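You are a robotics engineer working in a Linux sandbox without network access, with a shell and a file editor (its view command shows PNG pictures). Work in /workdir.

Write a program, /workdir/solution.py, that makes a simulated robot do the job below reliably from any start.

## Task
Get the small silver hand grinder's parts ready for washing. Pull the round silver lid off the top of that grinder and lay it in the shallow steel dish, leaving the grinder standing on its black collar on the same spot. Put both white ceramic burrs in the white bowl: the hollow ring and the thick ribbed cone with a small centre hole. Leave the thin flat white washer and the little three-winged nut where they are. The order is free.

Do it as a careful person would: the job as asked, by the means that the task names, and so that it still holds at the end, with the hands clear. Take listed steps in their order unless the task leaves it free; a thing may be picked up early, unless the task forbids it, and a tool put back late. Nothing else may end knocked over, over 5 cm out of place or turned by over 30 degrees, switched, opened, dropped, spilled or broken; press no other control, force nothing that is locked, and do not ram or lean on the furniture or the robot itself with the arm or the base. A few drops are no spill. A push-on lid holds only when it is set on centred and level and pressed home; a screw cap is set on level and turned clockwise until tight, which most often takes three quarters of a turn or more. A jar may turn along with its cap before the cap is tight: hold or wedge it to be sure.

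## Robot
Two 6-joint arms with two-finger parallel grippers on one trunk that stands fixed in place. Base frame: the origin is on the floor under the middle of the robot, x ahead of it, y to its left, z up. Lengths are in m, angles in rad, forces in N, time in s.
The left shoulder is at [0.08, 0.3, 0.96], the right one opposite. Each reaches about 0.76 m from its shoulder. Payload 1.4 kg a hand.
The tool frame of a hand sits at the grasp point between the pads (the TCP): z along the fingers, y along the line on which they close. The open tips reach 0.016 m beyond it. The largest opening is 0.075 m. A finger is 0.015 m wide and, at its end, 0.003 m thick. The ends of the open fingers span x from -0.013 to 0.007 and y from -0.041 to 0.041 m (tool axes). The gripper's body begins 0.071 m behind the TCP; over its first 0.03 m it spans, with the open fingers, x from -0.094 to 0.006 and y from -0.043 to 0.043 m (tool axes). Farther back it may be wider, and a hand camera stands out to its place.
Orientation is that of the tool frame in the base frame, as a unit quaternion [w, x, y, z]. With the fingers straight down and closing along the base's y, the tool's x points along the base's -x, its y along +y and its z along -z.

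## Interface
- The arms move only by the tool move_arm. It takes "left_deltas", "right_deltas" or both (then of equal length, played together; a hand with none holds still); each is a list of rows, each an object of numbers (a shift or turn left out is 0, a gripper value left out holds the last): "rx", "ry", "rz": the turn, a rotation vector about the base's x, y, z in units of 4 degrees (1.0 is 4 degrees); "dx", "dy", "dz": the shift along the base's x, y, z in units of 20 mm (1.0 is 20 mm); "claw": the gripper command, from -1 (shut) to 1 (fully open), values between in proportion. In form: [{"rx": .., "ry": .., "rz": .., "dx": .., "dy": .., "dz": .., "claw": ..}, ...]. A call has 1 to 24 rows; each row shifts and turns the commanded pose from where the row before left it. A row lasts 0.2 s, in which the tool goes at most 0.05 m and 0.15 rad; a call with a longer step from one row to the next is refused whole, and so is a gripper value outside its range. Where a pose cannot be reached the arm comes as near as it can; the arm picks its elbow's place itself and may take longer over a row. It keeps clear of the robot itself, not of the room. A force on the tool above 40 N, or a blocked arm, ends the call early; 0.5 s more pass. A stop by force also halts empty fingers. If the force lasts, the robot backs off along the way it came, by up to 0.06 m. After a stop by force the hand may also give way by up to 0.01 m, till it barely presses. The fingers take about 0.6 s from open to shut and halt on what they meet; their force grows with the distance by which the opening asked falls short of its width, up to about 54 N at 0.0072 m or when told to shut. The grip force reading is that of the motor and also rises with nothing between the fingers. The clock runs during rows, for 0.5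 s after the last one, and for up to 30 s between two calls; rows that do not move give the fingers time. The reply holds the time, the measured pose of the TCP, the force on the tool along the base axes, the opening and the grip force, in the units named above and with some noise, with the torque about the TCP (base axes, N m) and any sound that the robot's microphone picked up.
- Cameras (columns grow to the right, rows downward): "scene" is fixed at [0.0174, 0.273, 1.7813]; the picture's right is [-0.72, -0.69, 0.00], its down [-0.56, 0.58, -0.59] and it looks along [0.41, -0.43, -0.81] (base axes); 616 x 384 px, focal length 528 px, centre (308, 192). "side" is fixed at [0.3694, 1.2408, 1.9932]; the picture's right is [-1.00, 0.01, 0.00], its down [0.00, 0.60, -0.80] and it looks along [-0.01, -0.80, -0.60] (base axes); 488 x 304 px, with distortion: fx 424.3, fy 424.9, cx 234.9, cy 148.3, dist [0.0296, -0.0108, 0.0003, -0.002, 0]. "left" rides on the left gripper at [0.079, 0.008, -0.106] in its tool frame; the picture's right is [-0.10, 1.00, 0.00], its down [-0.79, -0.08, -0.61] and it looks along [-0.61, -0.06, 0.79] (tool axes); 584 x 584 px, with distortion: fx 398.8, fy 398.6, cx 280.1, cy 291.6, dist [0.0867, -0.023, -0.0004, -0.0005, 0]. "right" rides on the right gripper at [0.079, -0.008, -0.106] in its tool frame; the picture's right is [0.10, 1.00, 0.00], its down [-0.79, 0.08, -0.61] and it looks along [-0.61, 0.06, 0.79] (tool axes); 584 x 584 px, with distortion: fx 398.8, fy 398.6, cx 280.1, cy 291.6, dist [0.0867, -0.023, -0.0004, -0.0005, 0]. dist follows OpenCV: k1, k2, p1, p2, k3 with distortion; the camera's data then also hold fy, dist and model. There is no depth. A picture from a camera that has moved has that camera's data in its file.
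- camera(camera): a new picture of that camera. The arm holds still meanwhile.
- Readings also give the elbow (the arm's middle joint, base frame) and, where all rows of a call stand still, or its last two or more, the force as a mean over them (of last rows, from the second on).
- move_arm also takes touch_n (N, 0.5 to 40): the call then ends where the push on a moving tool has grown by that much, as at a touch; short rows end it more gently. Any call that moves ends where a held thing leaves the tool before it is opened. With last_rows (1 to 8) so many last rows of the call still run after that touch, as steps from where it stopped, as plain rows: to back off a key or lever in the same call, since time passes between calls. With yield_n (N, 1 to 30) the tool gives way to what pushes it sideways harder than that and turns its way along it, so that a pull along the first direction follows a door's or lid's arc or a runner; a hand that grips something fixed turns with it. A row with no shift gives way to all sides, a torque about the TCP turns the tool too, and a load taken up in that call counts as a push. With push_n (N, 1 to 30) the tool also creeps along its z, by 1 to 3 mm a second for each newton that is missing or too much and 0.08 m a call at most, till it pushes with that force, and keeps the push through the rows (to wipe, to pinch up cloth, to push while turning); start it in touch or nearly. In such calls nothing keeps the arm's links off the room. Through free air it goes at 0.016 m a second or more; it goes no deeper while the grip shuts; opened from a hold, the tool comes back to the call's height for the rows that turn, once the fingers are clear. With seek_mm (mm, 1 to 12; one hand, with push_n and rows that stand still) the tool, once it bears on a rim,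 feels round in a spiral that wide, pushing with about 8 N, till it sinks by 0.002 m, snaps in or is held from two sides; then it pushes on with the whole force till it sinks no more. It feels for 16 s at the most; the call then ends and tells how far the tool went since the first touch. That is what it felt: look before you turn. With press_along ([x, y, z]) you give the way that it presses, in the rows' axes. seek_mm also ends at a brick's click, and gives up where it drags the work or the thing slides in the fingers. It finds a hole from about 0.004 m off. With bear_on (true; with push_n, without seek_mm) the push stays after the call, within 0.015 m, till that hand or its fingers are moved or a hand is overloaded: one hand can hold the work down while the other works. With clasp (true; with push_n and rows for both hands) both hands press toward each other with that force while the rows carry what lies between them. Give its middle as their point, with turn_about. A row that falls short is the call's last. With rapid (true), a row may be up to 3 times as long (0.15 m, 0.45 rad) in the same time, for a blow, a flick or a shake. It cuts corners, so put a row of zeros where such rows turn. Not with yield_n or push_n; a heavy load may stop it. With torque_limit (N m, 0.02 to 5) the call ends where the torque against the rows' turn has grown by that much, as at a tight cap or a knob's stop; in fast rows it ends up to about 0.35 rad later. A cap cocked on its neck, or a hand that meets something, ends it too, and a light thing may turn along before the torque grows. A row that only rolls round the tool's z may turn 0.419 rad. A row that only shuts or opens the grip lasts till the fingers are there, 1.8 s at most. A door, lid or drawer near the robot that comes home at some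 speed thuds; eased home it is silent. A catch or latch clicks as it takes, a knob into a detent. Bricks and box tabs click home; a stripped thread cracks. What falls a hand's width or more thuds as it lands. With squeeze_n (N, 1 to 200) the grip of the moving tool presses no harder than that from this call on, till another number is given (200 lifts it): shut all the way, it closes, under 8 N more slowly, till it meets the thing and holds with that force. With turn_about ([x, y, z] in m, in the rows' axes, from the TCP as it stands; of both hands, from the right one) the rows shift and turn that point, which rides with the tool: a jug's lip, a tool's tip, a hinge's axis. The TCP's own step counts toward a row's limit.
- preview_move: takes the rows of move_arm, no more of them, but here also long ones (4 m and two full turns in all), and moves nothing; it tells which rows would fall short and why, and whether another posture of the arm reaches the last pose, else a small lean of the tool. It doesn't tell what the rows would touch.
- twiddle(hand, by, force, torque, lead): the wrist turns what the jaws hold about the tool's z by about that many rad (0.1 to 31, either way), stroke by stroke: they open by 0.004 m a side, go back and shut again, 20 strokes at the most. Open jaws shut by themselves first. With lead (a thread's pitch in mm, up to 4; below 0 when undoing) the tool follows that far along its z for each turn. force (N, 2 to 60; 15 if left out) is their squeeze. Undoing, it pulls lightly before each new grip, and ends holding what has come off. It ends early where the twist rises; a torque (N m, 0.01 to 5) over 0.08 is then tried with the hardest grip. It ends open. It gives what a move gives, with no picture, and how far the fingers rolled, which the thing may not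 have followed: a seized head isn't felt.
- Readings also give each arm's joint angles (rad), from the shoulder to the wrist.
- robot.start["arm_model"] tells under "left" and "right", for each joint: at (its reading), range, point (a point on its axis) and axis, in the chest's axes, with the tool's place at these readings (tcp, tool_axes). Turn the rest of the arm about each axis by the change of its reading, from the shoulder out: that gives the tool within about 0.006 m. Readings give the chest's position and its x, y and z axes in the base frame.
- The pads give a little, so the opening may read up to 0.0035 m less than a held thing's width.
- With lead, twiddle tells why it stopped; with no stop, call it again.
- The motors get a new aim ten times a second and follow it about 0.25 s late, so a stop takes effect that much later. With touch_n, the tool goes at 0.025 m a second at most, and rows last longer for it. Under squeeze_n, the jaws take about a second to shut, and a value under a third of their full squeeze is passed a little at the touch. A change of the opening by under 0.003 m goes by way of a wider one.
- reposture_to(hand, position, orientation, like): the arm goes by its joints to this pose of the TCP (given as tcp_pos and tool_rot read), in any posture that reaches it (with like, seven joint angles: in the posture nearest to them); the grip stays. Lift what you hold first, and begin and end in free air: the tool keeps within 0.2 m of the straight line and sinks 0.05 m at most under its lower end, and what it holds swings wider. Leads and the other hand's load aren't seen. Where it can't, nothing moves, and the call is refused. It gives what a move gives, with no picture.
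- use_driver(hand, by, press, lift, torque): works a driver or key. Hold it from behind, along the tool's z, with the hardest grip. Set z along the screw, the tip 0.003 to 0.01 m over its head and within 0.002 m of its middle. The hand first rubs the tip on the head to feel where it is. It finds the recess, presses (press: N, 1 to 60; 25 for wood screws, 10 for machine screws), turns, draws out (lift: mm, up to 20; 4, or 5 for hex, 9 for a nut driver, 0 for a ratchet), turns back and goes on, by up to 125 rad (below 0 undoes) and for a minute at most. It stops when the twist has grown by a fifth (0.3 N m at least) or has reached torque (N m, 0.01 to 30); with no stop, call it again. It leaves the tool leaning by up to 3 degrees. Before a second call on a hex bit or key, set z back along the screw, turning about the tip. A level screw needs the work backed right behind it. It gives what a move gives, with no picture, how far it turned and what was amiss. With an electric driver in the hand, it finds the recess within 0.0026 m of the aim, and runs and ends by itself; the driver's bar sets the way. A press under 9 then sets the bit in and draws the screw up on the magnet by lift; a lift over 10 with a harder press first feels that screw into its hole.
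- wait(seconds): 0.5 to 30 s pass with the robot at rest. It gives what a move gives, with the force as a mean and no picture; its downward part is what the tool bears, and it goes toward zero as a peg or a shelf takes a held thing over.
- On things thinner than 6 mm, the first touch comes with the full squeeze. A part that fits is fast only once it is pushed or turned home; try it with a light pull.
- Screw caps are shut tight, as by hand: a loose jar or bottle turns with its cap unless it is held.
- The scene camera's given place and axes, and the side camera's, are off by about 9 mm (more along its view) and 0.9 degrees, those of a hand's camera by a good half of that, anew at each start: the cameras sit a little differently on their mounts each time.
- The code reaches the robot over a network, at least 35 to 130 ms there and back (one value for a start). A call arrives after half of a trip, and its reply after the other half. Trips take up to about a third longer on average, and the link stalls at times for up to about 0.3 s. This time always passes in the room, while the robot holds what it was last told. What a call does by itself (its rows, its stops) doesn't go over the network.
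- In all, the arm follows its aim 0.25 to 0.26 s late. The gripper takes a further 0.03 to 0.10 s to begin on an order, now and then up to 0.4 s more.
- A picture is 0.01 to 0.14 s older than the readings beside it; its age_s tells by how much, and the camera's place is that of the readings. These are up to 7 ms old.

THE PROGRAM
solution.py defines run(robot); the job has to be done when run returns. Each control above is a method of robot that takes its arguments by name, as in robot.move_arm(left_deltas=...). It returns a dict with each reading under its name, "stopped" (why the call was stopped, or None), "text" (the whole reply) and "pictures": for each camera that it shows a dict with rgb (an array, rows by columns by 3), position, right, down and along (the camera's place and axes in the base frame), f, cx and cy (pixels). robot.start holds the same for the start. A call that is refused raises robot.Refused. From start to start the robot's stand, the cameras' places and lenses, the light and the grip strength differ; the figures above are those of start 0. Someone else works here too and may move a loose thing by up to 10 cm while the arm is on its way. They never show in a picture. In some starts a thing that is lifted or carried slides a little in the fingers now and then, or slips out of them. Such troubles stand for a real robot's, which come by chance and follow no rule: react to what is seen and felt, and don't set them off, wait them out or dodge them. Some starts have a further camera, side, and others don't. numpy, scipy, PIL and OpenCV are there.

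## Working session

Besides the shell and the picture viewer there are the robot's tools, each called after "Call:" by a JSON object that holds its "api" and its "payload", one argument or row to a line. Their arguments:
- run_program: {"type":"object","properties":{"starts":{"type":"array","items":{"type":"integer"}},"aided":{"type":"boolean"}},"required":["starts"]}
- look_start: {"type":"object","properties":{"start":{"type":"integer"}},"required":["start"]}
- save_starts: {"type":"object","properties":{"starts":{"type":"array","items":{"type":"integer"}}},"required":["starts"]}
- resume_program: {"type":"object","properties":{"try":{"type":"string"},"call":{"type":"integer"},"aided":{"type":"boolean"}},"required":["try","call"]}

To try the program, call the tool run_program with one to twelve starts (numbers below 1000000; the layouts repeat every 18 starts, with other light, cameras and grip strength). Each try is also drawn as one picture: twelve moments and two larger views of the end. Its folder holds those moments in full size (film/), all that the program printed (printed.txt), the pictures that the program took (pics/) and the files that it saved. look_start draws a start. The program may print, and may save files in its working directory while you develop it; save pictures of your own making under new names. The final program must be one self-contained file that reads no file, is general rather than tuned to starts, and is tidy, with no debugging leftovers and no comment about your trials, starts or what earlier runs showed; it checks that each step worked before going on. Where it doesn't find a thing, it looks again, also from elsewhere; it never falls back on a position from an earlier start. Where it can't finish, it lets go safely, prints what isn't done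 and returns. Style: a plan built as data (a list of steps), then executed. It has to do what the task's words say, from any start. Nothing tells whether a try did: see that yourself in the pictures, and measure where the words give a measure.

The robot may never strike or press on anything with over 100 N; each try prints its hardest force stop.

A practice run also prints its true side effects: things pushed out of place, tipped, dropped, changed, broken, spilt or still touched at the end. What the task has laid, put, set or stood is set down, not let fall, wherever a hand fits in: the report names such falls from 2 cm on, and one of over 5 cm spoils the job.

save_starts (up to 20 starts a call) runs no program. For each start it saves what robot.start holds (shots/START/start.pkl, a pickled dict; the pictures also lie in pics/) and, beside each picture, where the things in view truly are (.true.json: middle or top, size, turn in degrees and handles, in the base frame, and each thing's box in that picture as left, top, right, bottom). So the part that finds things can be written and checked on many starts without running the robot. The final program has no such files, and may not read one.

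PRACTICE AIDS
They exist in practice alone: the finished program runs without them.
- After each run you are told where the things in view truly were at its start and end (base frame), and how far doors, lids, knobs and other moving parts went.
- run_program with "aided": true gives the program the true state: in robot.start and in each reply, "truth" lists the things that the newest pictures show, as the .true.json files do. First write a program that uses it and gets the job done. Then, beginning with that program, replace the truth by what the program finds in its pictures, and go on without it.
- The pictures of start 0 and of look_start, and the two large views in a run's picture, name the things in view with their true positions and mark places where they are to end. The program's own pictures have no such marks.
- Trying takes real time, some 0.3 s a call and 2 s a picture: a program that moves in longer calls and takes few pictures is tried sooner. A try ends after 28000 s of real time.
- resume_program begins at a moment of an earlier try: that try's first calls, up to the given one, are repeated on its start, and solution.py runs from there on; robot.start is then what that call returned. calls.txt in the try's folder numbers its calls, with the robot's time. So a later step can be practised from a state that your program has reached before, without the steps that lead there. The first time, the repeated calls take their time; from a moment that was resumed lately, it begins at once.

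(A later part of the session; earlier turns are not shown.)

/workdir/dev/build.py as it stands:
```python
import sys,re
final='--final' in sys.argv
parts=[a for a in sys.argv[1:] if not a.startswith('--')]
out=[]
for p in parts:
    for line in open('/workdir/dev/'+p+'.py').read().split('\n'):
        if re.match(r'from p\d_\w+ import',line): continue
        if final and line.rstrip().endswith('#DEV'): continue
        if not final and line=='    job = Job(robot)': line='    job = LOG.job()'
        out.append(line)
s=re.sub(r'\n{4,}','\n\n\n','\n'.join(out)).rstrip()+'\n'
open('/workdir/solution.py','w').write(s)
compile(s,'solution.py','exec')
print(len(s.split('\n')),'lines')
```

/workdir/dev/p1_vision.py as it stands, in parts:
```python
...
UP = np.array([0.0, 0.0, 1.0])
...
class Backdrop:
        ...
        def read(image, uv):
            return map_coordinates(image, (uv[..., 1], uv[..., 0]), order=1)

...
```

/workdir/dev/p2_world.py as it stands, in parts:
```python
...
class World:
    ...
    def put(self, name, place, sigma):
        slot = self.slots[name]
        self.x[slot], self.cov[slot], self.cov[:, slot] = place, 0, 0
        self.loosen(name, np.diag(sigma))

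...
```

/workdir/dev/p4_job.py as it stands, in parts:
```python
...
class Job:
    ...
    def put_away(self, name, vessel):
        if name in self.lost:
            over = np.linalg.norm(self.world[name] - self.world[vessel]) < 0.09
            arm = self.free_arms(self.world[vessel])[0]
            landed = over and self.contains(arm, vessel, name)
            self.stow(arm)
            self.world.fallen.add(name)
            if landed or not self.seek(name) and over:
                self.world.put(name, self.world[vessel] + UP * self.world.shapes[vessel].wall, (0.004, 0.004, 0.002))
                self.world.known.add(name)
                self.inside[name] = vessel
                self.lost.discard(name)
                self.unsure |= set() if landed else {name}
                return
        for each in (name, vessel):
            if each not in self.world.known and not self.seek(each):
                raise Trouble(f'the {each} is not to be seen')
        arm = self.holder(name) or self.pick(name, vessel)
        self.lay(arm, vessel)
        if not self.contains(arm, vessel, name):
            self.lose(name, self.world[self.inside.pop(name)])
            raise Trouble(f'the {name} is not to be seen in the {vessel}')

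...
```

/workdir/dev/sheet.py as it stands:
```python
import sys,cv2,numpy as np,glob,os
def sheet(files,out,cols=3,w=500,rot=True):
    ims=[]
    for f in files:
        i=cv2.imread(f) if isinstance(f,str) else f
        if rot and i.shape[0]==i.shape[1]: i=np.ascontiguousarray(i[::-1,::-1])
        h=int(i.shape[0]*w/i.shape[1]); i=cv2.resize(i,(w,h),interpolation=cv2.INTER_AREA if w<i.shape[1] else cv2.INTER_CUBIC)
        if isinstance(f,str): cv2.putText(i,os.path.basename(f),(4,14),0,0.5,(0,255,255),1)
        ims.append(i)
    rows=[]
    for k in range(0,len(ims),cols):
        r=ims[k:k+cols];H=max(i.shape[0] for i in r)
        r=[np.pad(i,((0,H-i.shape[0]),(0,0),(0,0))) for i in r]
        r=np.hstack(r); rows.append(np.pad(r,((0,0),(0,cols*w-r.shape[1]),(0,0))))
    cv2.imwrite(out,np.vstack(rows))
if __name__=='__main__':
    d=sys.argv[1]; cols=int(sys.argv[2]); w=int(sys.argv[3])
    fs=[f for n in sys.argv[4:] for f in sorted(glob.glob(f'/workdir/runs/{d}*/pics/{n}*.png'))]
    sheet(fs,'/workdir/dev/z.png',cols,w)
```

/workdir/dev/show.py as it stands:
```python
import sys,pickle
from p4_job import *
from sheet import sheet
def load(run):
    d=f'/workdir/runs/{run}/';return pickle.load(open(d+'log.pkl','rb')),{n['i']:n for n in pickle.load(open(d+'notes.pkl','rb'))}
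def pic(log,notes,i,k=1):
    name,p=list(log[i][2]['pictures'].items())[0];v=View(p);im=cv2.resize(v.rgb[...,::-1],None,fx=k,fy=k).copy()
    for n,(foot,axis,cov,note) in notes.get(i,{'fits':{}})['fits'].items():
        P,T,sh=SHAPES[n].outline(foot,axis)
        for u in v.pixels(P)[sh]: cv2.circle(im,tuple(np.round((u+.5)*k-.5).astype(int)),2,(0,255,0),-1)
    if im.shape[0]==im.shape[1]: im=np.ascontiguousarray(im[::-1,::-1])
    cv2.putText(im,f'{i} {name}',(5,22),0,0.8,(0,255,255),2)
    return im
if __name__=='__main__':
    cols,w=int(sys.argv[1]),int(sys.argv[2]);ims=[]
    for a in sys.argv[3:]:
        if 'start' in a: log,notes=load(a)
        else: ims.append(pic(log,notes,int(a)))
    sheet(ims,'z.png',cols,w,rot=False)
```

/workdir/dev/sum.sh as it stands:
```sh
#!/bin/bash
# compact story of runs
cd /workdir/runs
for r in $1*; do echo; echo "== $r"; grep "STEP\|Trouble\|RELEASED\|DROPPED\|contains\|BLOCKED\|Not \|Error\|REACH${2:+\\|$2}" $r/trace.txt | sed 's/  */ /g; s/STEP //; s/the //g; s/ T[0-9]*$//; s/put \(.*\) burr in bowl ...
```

```bash
cd /workdir/dev; python3 - <<'E'
s=open('p4_job.py').read()
s=s.replace('''                self.world.put(name, self.world[vessel] + UP * self.world.shapes[vessel].wall, (0.004, 0.004, 0.002))
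''','')
open('p4_job.py','w').write(s)
E
sed -n 80,130p logger.py; : > resume.txt; python3 build.py p1_vision p2_world p3_arm p4_job logger
```

```text
            saver = _Saver(file)
            saver.ids = {id(v): k for k, v in _named().items()}
            saver.dump((job, words))

    def job(self):
        self.skip_to = None
        self.drops = [l.split() for l in open('/workdir/dev/drop.txt').read().split('\n') if l.strip()]
        rng = np.random.default_rng(int(self.start['pictures']['left']['rgb'].sum()) if 'left' in self.start['pictures'] else 0)
        for d in self.drops:
            if '-' in d[1]: d[1] = rng.integers(int(d[1][0]), int(d[1][2]) + 1)
            if d[2] == 'r': d[2] = rng.uniform(0.2, 1)
        if self.start.get('time_s') == 0:
            self.the_job = Job(self)
            return self.the_job
        run, call = open('/workdir/dev/resume.txt').read().split()
        job, self.skip_to = _Loader(open(f'/workdir/runs/{run}/snap_{call}.pkl', 'rb')).load()
        self.log = [('old', {}, {})] * int(call) + self.log
        self.the_job = job
        return job

    def looked(self, job, arm, view, seen):
        T, W = self.truth(), job.world
        def err(n):
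            return ' (%.0f %.0f)' % tuple((W[n][:2] - T[n]['centre'][:2]) * 1e3) if n in T else ''
        self.say('look', arm.name[0], ' '.join('%.1f' % v for v in W[arm.name] * np.repeat([1e3, 1 / DEG], 3)), '|',
                 ' '.join(f"{n[:4]} {f.note[0]:.2f}/{f.note[1]:.0f}{'*' if f.note[2] else ''}{err(n)}" for n, f in seen.items()), 't%.0f' % (time.process_time() - self.t0))
        self.notes.append(dict(i=len(self.log) - 1, arm=arm.name, error=W[arm.name].copy(), mount=arm.eye.mount, told=arm.eye.told, opening=arm.opening,
                               loads={a.name: l for a, l in job.loads.items()}, inside=dict(job.inside), things={n: W[n].copy() for n in W.known},
                               fits={n: (f.foot, f.axis, f.cov, f.note) for n, f in seen.items()}))

    def moved(self, arm):
        self.say('   move', arm.name[0], ' '.join('%.1f' % v for v in arm.last), 'F', arm.force, 'w', arm.opening)


_run, _print = run, print


def run(robot):
    global LOG, print
    robot = LOG = Logged(robot)
    print = LOG.say
    try:
        _run(robot)
    except SystemExit:
        pass
    except Exception:
        print(traceback.format_exc())
        _print(traceback.format_exc()[-300:])
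    finally:
        pickle.dump(robot.log, open('log.pkl', 'wb'))
        pickle.dump(robot.notes, open('notes.pkl', 'wb'))
1660 lines
```

Call:
{"api": "run_program", "payload": {
  "starts": [27,33,36,43],
  "aided": true
}}

```text
start 27: the program ran to its end; ended at 316 s after 189 calls; force stops 0; side effects: none; picture: runs/039_start27/film.png
truly, at the start (base frame, m): small coffee grinder middle [0.63, -0.07, 0.961], turned 90.0 degrees; small grinder cone burr middle [0.64, 0.05, 0.908], turned 90.0 degrees; white cupping bowl middle [0.53, 0.03, 0.929], turned 90.0 degrees; small grinder ring burr middle [0.6, 0.13, 0.907], turned 90.0 degrees; small grinder catch cup middle [0.515, -0.296, 0.926], turned 90.0 degrees; steel parts dish middle [0.56, -0.19, 0.912], turned 90.0 degrees; dark roast jar middle [0.5, -0.64, 0.947], turned 90.0 degrees; dark roast jar lid middle [0.5, -0.64, 0.996], turned 90.0 degrees; coffee press middle [0.54, 0.63, 0.986], turned 110.0 degrees; small grinder lid middle [0.63, -0.07, 1.0], turned 90.0 degrees; plunger middle [0.549, 0.605, 1.023], turned 110.0 degrees
truly, at the end (base frame, m): small coffee grinder middle [0.632, -0.069, 0.961], turned 90.0 degrees; small grinder cone burr middle [0.532, 0.028, 0.915], turned 77.0 degrees; white cupping bowl middle [0.527, 0.031, 0.929], turned 92.0 degrees; small grinder ring burr middle [0.532, 0.029, 0.914], turned 80.0 degrees; small grinder catch cup middle [0.515, -0.296, 0.926], turned 90.0 degrees; small grinder lid middle [0.56, -0.187, 0.913], turned -56.0 degrees; steel parts dish middle [0.56, -0.19, 0.912], turned 90.0 degrees; plunger middle [0.549, 0.605, 1.023], turned 110.0 degrees; dark roast jar lid middle [0.5, -0.64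, 0.996], turned 90.0 degrees
truly, parts that move: small grinder crank knob turns from 0 (shut) to 360 (open) degrees: -0 at the start, -0 to -0 on the way, -0 at the end; small grinder shaft turns from 0 (shut) to 360 (open) degrees: -0 at the start, -0 to 0.3 on the way, 0.3 at the end; tall grinder crank knob turns from 0 (shut) to 360 (open) degrees: 0 at the start, 0 to 0 on the way, 0 at the end

start 33: the program ran to its end; ended at 324 s after 189 calls; force stops 0; side effects: none; picture: runs/039_start33/film.png
truly, at the start (base frame, m): small coffee grinder middle [0.63, -0.07, 0.961], turned 90.0 degrees; small grinder cone burr middle [0.64, 0.05, 0.908], turned 90.0 degrees; white cupping bowl middle [0.53, 0.03, 0.929], turned 90.0 degrees; small grinder ring burr middle [0.6, 0.13, 0.907], turned 90.0 degrees; small grinder catch cup middle [0.515, -0.296, 0.926], turned 90.0 degrees; steel parts dish middle [0.56, -0.19, 0.912], turned 90.0 degrees; coffee press middle [0.54, 0.63, 0.986], turned 110.0 degrees; dark roast jar lid middle [0.5, -0.64, 0.996], turned 90.0 degrees; small grinder lid middle [0.63, -0.07, 1.0], turned 90.0 degrees; plunger middle [0.549, 0.605, 1.023], turned 110.0 degrees
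truly, at the end (base frame, m): small coffee grinder middle [0.63, -0.069, 0.961], turned 90.0 degrees; small grinder cone burr middle [0.532, 0.029, 0.915], turned 116.0 degrees; white cupping bowl middle [0.53, 0.03, 0.929], turned 90.0 degrees; small grinder ring burr middle [0.532, 0.03, 0.914], turned 70.0 degrees; small grinder catch cup middle [0.515, -0.296, 0.926], turned 90.0 degrees; small grinder lid middle [0.564, -0.19, 0.913], turned -58.0 degrees; steel parts dish middle [0.56, -0.19, 0.912], turned 90.0 degrees; plunger middle [0.549, 0.605, 1.023], turned 110.0 degrees
truly, parts that move: small grinder crank knob turns from 0 (shut) to 360 (open) degrees: -0 at the start, -0 to -0 on the way, -0 at the end; small grinder shaft turns from 0 (shut) to 360 (open) degrees: -0 at the start, -0.5 to -0 on the way, -0.2 at the end

start 36: the program ran to its end; ended at 311 s after 175 calls; force stops 0; side effects: none; picture: runs/039_start36/film.png
truly, at the start (base frame, m): small coffee grinder middle [0.53, -0.07, 0.961], turned 90.0 degrees; small grinder cone burr middle [0.54, 0.05, 0.908], turned 90.0 degrees; white cupping bowl middle [0.43, 0.03, 0.929], turned 90.0 degrees; small grinder ring burr middle [0.5, 0.13, 0.907], turned 90.0 degrees; dark roast jar lid middle [0.4, -0.64, 0.996], turned 90.0 degrees; dark roast jar middle [0.4, -0.64, 0.947], turned 90.0 degrees; small grinder catch cup middle [0.415, -0.296, 0.926], turned 90.0 degrees; plunger middle [0.449, 0.605, 1.023], turned 110.0 degrees; coffee press middle [0.44, 0.63, 0.986], turned 110.0 degrees; light roast jar lid middle [0.44, -0.75, 0.996], turned 90.0 degrees; light roast jar middle [0.44, -0.75, 0.947], turned 90.0 degrees; steel parts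 dish middle [0.46, -0.19, 0.912], turned 90.0 degrees; small grinder lid middle [0.53, -0.07, 1.0], turned 90.0 degrees
truly, at the end (base frame, m): small coffee grinder middle [0.53, -0.071, 0.961], turned 90.0 degrees; small grinder cone burr middle [0.432, 0.028, 0.915], turned 85.0 degrees; white cupping bowl middle [0.43, 0.03, 0.929], turned 90.0 degrees; small grinder ring burr middle [0.431, 0.029, 0.914], turned 75.0 degrees; small grinder catch cup middle [0.415, -0.296, 0.926], turned 90.0 degrees; small grinder lid middle [0.466, -0.187, 0.913], turned 10.0 degrees; steel parts dish middle [0.46, -0.19, 0.912], turned 90.0 degrees; plunger middle [0.449, 0.605, 1.023], turned 110.0 degrees; dark roast jar lid middle [0.4, -0.64, 0.996], turned 90.0 degrees; coffee press middle [0.44, 0.63, 0.986], turned 110.0 degrees; small grinder click washer middle [0.675, 0.008, 0.902], turned 105.0 degrees
truly, parts that move: small grinder crank knob turns from 0 (shut) to 360 (open) degrees: -0 at the start, -0 to -0 on the way, -0 at the end; small grinder shaft turns from 0 (shut) to 360 (open) degrees: -0 at the start, -0.1 to 0.1 on the way, -0.1 at the end; tall grinder crank knob turns from 0 (shut) to 360 (open) degrees: 0 at the start, 0 to 0 on the way, 0 at the end

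start 43: the program ran to its end; ended at 323 s after 211 calls; force stops 0; side effects: none; picture: runs/039_start43/film.png
truly, at the start (base frame, m): small coffee grinder middle [0.63, -0.07, 0.961], turned 90.0 degrees; small grinder cone burr middle [0.64, 0.05, 0.908], turned 90.0 degrees; white cupping bowl middle [0.53, 0.03, 0.929], turned 90.0 degrees; small grinder ring burr middle [0.6, 0.13, 0.907], turned 90.0 degrees; small grinder catch cup middle [0.515, -0.296, 0.926], turned 90.0 degrees; steel parts dish middle [0.56, -0.19, 0.912], turned 90.0 degrees; dark roast jar middle [0.5, -0.64, 0.947], turned 90.0 degrees; coffee press middle [0.54, 0.63, 0.986], turned 110.0 degrees; dark roast jar lid middle [0.5, -0.64, 0.996], turned 90.0 degrees; small grinder lid middle [0.63, -0.07, 1.0], turned 90.0 degrees; plunger middle [0.549, 0.605, 1.023], turned 110.0 degrees
truly, at the end (base frame, m): small coffee grinder middle [0.628, -0.07, 0.961], turned 89.0 degrees; small grinder cone burr middle [0.533, 0.027, 0.915], turned 117.0 degrees; white cupping bowl middle [0.53, 0.03, 0.929], turned 90.0 degrees; small grinder ring burr middle [0.532, 0.027, 0.914], turned 79.0 degrees; small grinder catch cup middle [0.515, -0.296, 0.926], turned 90.0 degrees; small grinder lid middle [0.564, -0.188, 0.913], turned -55.0 degrees; steel parts dish middle [0.56, -0.19, 0.912], turned 90.0 degrees; plunger middle [0.549, 0.605, 1.023], turned 110.0 degrees
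truly, parts that move: small grinder crank knob turns from 0 (shut) to 360 (open) degrees: -0 at the start, -0 to -0 on the way, -0 at the end; small grinder shaft turns from 0 (shut) to 360 (open) degrees: -0 at the start, -0.2 to -0 on the way, -0.1 at the end; tall grinder crank knob turns from 0 (shut) to 360 (open) degrees: 0 at the start, 0 to 0 on the way, 0 at the end
```

```bash
cd /workdir/dev; ./sum.sh 039 'neck\|lid miss\|mark\|grasp lid' 90
```

```text
== 039_start27
 0 find things| 14 RING| 42 contains ring| 42 mark 0.4| 42 CONE| 68 contains cone| 68 mark 1.41| 68 hold grinder| 77 pull lid off|105 neck 0.63|106 lid miss [-20.8 -2.1 20.8] tilt [ 5.4 -4.7] error [11.4 15.4 3.1 -0.9 -0. 3.3]|108 neck 0.79|109 lid miss [-27.5 4.1 14.2] tilt [ 7.7 -5.6] error [ 9.6 8.7 4.1 -1. -0.1 3.3]|117 neck 0.82|118 lid miss [ 1.1 3.8 -0.1] tilt [ 7.7 -5.3] error [ 6.5 10.4 3.7 -1.1 -0.2 3.3]|121 neck 0.74|122 lid miss [ 1.3 1.8 -0.2] tilt [ 7.7 -5.7] error [ 6. 11. 3.7 -1.1 -0.2 3.3]|123 grasp lid 0.0452|141 lay lid in dish|151 contains lid|151 mark 1.76|151 bring grinder back|170 stand grinder on its spot|184 RELEASED 1 [ 1.7 0.5 -0. 0.4 -0. 0.2] jump [ 0.9 0.1 0.5 -0.1 -0. -0.1]|
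== 039_start33
 0 find things| 14 RING| 42 contains ring| 42 mark 0.33| 42 CONE| 67 contains cone| 67 mark 1.05| 67 hold grinder| 82 pull lid off|111 neck 0.75|112 lid miss [-30.5 2.6 23. ] tilt [-0.9 -3.3] error [-1.1 3.9 2.2 2.8 1.1 -2.7]|114 neck 0.9|115 lid miss [-23.9 0.8 12.9] tilt [-1.3 -4.1] error [-0.3 1.7 2.8 3. 1.1 -2.9]|118 neck 0.86|119 lid miss [-1.2 -0.9 0.3] tilt [-1.4 -4.2] error [ 0.4 -0. 3.1 3.1 1. -3. ]|120 grasp lid 0.0453|136 lay lid in dish|146 contains lid|146 mark 1.65|146 bring grinder back|173 stand grinder on its spot|184 RELEASED 0 [-1.4 1.2 0.2 -0.2 -0. 0.4] jump [ 0.8 -0.4 0.4 0.1 -0. -0. ]|
== 039_start36
 0 find things| 14 RING| 35 contains ring| 35 mark 0.4| 35 CONE| 53 Trouble: cone is not between fingers.| 57 CONE| 80 contains cone| 80 mark 1.04| 80 hold grinder| 91 pull lid off|107 neck 0.78|108 lid miss [-28.4 9.5 15.5] tilt [-2.9 2.6] error [-3. 13.7 -7.4 -1.8 1.9 -3.3]|110 neck 0.81|111 lid miss [-21.5 -2.3 14.1] tilt [-2.4 2.7] error [ 0. 10.9 -6.5 -1.8 2.1 -3.2]|114 neck 0.85|115 lid miss [-0.4 -1.5 0. ] tilt [-2.2 2.3] error [ 0.8 10.3 -6. -1.9 2.2 -3.1]|116 grasp lid 0.0452|130 lay lid in dish|140 contains lid|140 mark 1.85|140 bring grinder back|149 stand grinder on its spot|169 RELEASED 1 [ 0.2 -1.6 -0.1 -0.3 -0.3 -0.1] jump [-1.2 -0.6 1. 0.1 0. 0.1]|
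== 039_start43
 0 find things| 14 RING| 44 contains ring| 44 mark 0.42| 44 CONE| 78 contains cone| 78 mark 1.19| 78 hold grinder| 95 pull lid off|119 neck 0.77|120 lid miss [-13. 2.6 16.5] tilt [-1.1 -2.1] error [ 2.4 16.6 -10. -2.6 2.7 1.6]|122 neck 0.88|123 lid miss [-25.1 -1.1 12.1] tilt [-0.8 0.1] error [ 3.7 12.8 -9.4 -2.6 2.8 1.6]|126 neck 0.86|127 lid miss [-2.3 0.6 -1. ] tilt [-0.7 -0.1] error [ 3.2 11.2 -10.1 -2.6 2.9 1.6]|133 neck 0.85|134 lid miss [0.3 1.7 1.1] tilt [-0.4 -0.2] error [ 2.7 10.8 -9.3 -2.7 3. 1.7]|135 grasp lid 0.0452|151 lay lid in dish|161 contains lid|161 mark 1.6|161 bring grinder back|180 stand grinder on its spot|206 RELEASED 4 [-1.6 0.7 1. 0.4 0.6 -0. ] jump [ 2.9 -0.9 1.3 -0.3 -0.3 -0.1]|
```

View /workdir/runs/039_start43/film.png

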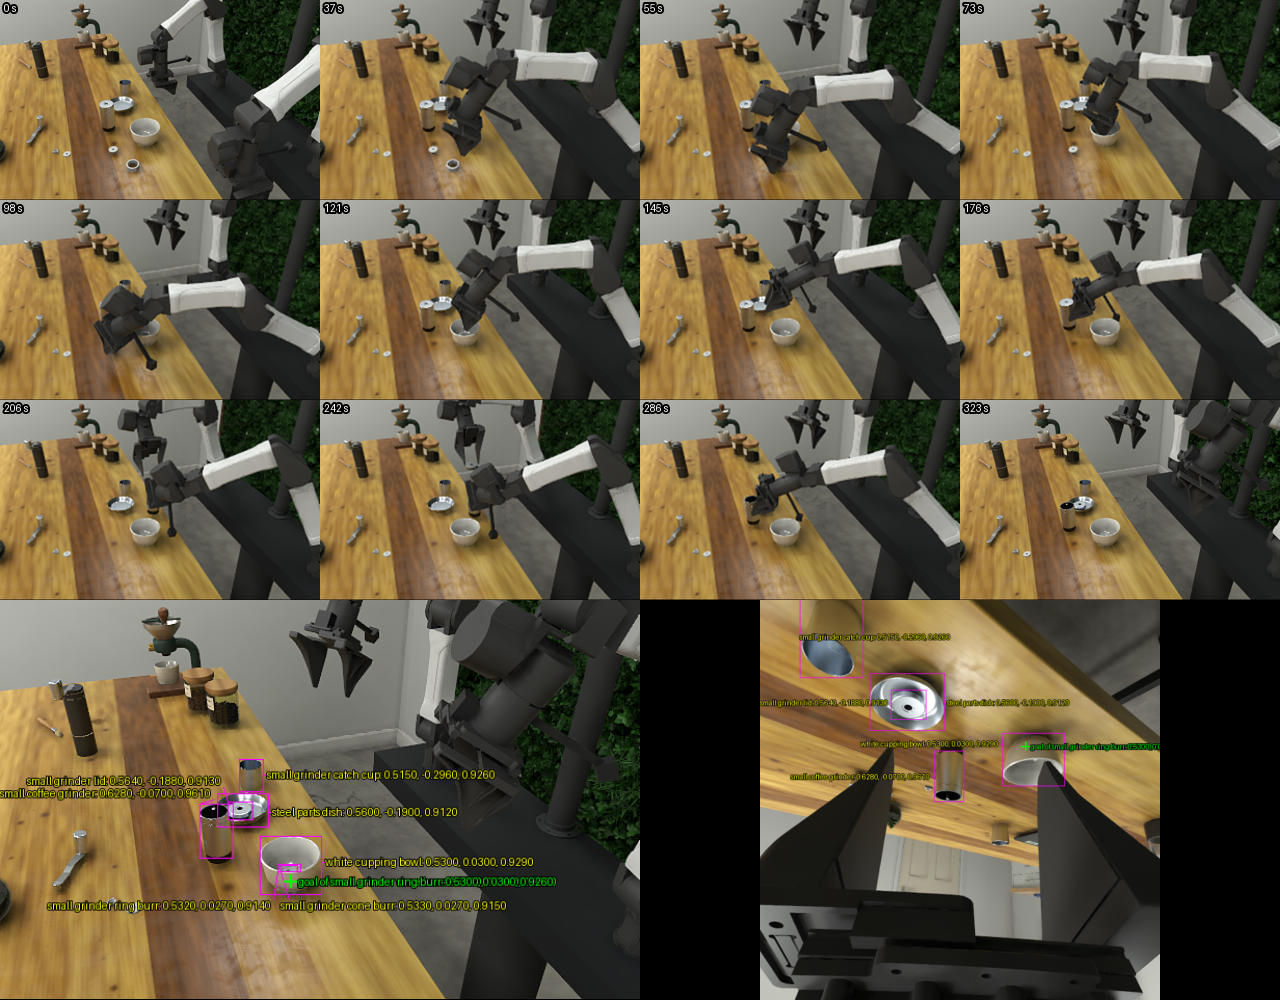

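```bash
cd /workdir/runs/039_start36; sed -n '/STEP put the cone/,/STEP hold/p' trace.txt | cut -c1-170 | head -50; grep -n "camera" calls.txt | sed -n 10,22p | cut -c1-80
```

```text
 35 STEP put the cone burr in the bowl T72
 35   goal cone [0.54 0.06 0.92] yaw -69 pitch 37
 35    travel left 0.002 0.04 0.038
 36    move l -2.4 -0.6 11.4 -0.1 -0.9 0.1 F [-1.9  0.4 -0.3] w 0.0464
 38 look l -3.1 -2.1 6.8 -2.4 -4.6 -0.2 | cone 0.86/2 (1 7) wash 0.61/0 (-0 8) bowl 0.61/2 (3 4) dish 0.72/4 (3 5) grin 0.39/1 (3 6) t36
 39    move l 0.9 0.9 -7.8 0.4 0.7 0.0 F [0.5 0.4 1.2] w 0.0417
 45   settle 6 [ 0.3 -0.3  1.9]
 46 look l -4.2 -0.8 7.4 -2.2 -4.5 -0.0 | cone 0.91/0 (1 7) wash 0.74/0 (-0 10) dish 0.47/5 (3 5) cup 0.52/0 (3 6) grin 0.41/0 (3 6) t38
 47    move l 1.8 -2.9 5.2 -0.2 -0.3 -0.1 F [-0.5  0.6  1.4] w 0.0417
 49   settle 1 [ 1.7 -0.4 -1.3]
 51   grasp cone 0.0
 53    move l 1.4 -1.6 0.4 0.1 -0.3 0.0 F [ 3.4 -1.2 -1. ] w 0.0413
 53 Trouble: the cone is not between the fingers.
 54    travel left 0.002 0.0 0.039
 55    move l -0.9 -0.7 3.0 -0.6 -0.3 -0.6 F [ 0.6 -0.5 -1.5] w 0.0413
 57 look l -2.2 -2.1 6.5 -2.4 -5.6 -0.4 | cone 0.82/2* (2 7) dish 0.69/2 (3 5) bowl 0.68/3 (3 4) wash 0.65/1 (4 6) t41
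 57 STEP put the cone burr in the bowl T110
 57   goal cone [ 0.602 -0.007  0.919] yaw -36 pitch 49
 57    travel left 0.002 0.0 0.025
 58    move l 0.4 -0.1 1.6 -0.1 0.5 0.2 F [-4.8  3.4 -0.5] w 0.0749
 60 look l -3.4 -2.5 11.5 -2.2 -5.0 -0.3 | cone 0.86/1 (2 8) wash 0.81/0 (4 7) grin 0.60/2* (-9 24) t43
 61    move l -4.3 2.4 -0.2 0.8 1.0 0.1 F [-10.5   5.9  -3.1] w 0.0421
 62   settle 1 [-0.5 -0.1  1.9]
 63 look l -3.1 -0.6 13.0 -2.1 -4.5 -0.7 | cone 0.86/1 (2 7) wash 0.85/1 (3 6) t45
 64    move l -1.2 0.6 -1.5 0.3 0.4 -0.4 F [-5.9  3.3 -0.9] w 0.0421
 66   settle 1 [ 1.9  0.5 -1. ]
 68   grasp cone 0.0265
 69    move l -1.6 0.5 -5.2 0.9 1.0 0.1 F [ 8.6 -5.3  1.8] w 0.0265
 70    move l 1.1 -1.0 -0.7 -0.4 -0.4 -0.0 F [ 9.1 -4.8  0.7] w 0.0265
 70   goal bowl [0.433 0.034 0.94 ] yaw -35 pitch 26
 70    travel left 0.002 0.08 0.031
 71    move l -0.2 0.9 3.6 0.1 -0.1 -0.1 F [ 2.2 -1.2 -0.1] w 0.0265
 72    slid cone 0.77 -0.5
 72 look l -2.1 -9.2 6.2 -3.3 -3.6 -0.1 | dish 0.82/1 (4 5) wash 0.73/2 (3 7) bowl 0.67/2 (3 4) grin 0.54/11 (-7 15) cup 0.37/1 (4 6) t49
 73    move l -1.9 -0.0 -3.0 0.6 0.4 0.3 F [-6.3  5.5 -3. ] w 0.0265
 73   settle 0 [-1.5 -1.1 -3. ]
 74    slid cone 0.77 0.2
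 74 look l -2.8 -9.6 7.1 -3.4 -3.6 -0.2 | bowl 0.85/0 (3 4) dish 0.75/1 (4 6) wash 0.73/1 (1 8) grin 0.45/3 (-7 14) t53
 75    move l -0.8 -0.5 2.0 -0.2 0.0 -0.2 F [-0.9 -0.8  0.6] w 0.0265
 75   settle 0 [-0.4 -0.8  2. ]
 78    move l 2.9 -1.3 2.5 -0.4 -0.5 0.1 F [-0.3 -0.7 -1.9] w 0.0456
 78    travel left 0.002 0.0 0.037
 79    move l 0.4 -1.7 7.8 -0.5 -0.9 -0.1 F [ 2.9 -1.3  2.7] w 0.0456
 80 look l -1.4 -8.9 5.6 -3.4 -3.5 -0.2 | grin 0.82/4 (-0 8) wash 0.77/2 (0 7) dish 0.76/5 (4 6) bowl 0.72/1 (3 4) t54
 80    contains cone
 80    mark 1.04
 80 STEP hold the grinder T160
27:27 58.0 s camera
29:29 63.1 s camera
31:31 67.2 s camera
35:35 72.1 s camera
38:38 78.8 s camera
46:46 90.7 s camera
50:50 97.7 s camera
57:57 110.3 s camera
60:60 118.8 s camera
63:63 125.1 s camera
67:67 131.5 s camera
72:72 144.6 s camera
74:74 151.3 s camera
```

```bash
cd /workdir/runs/039_start36; python3 - <<'E'
import pickle
L=pickle.load(open('log.pkl','rb'))
for i in range(44,58):
    n,kw,r=L[i]
    t=[(x['centre'],x['tilt']) for x in r.get('truth',[]) if 'cone' in x['name']]
    print(i,n,r.get('time_s'),r.get('left_tcp_pos'),r.get('left_gripper_width'),t, [l for l in r['text'].split('\n') if 'sound' in l or 'heard' in l])
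E
cd /workdir/dev; python3 show.py 2 480 039_start36 46 50
```

```text
44 move_arm 89.5 [0.5361, 0.0755, 0.9289] 0.0417 [([0.54, 0.05, 0.908], 0)] []
45 move_arm 90.6 [0.5374, 0.0756, 0.9354] 0.0417 [([0.54, 0.05, 0.908], 0)] []
46 camera None None None [([0.54, 0.05, 0.908], 0)] []
47 move_arm 95.1 [0.5462, 0.0578, 0.9181] 0.0417 [([0.604, -0.017, 0.908], 0)] []
48 move_arm 96.3 [0.5446, 0.0589, 0.9117] 0.0417 [([0.604, -0.017, 0.908], 0)] []
49 wait 97.6 [0.5446, 0.0589, 0.9116] 0.0417 [([0.604, -0.017, 0.908], 0)] []
50 camera None None None [([0.604, -0.017, 0.908], 0)] []
51 move_arm 100.8 [0.545, 0.0595, 0.9113] 0.0 [([0.604, -0.017, 0.908], 0)] []
52 move_arm 102.0 [0.5452, 0.06, 0.9102] 0.0413 [([0.604, -0.017, 0.908], 0)] []
53 move_arm 104.4 [0.5312, 0.0975, 0.9666] 0.0413 [([0.604, -0.017, 0.908], 0)] []
54 wait 106.5 [0.5312, 0.0976, 0.9668] 0.0413 [([0.604, -0.017, 0.908], 0)] []
55 move_arm 109.2 [0.3633, 0.2301, 1.1156] 0.0413 [([0.604, -0.017, 0.908], 0)] []
56 move_arm 110.2 [0.3624, 0.2312, 1.1154] 0.0749 [([0.604, -0.017, 0.908], 0)] []
57 camera None None None [([0.604, -0.017, 0.908], 0)] []
```

View /workdir/dev/z.png

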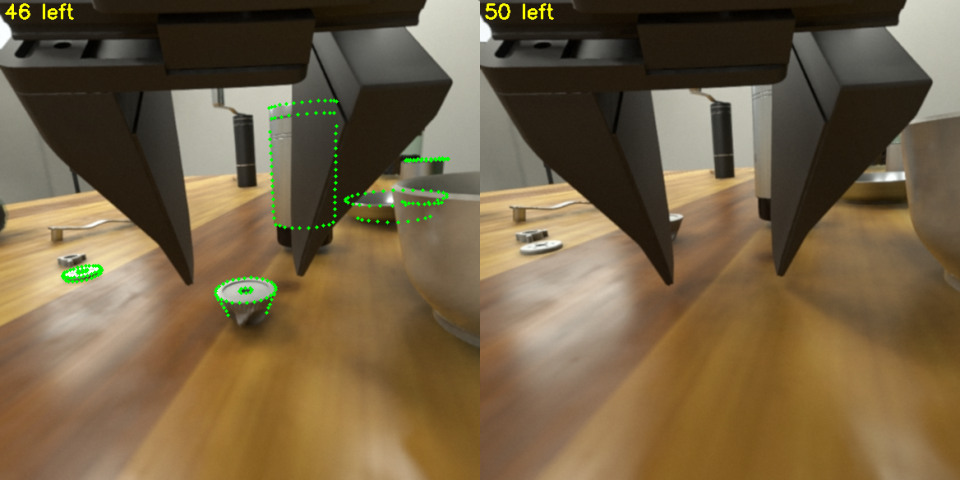

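```bash
cd /workdir/runs; grep -h calibrated 02[5-9]*/trace.txt 03*/trace.txt | awk '{printf "%.2f\n",$3}' | sort -n | awk '{a[NR]=$1} END{print NR, a[1],a[2],a[3],a[int(NR/2)],a[NR]}'; cd ../dev; grep -n "#DEV" p*_*.py | grep -v "^old" | grep -v "print(\|import" | cut -c1-150; python3 -c "import scipy; print(scipy.__version__); from scipy.spatial import QhullError"
```

```text
76 0.94 0.94 0.95 0.99 1.00
p1_vision.py:301:        self.agree = (np.mean(weight > 1), )  #DEV
p2_world.py:177:            fit.note = (fit.score(), surprises[best], stray)  #DEV
p3_arm.py:111:        self.force = np.array(reply[self.name + '_wrist_force'])  #DEV
p3_arm.py:167:        self.last = difference(poses[-1], self.pose) * np.repeat([1e3, 1 / DEG], 3)  #DEV
p3_arm.py:168:        LOG.moved(self)  #DEV
p4_job.py:155:        LOG.looked(self, list(pictures)[-1], None, seen)  #DEV
p4_job.py:242:        now = self.held_pose(self.left)  #DEV
p4_job.py:525:        arm.photo()  #DEV
p4_job.py:547:        arm.photo()  #DEV
p4_job.py:616:        self.first_hold = pose  #DEV
p4_job.py:690:        p0 = arm.pose  #DEV
p4_job.py:723:def fmt(d): return np.round(d * np.repeat([1e3, 1 / DEG], 3), 1)  #DEV
p4_job.py:752:        if LOG.skips(step.words): continue  #DEV
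p4_job.py:754:            if step.due(job): LOG.step(job, step.words)  #DEV
1.16.1
```

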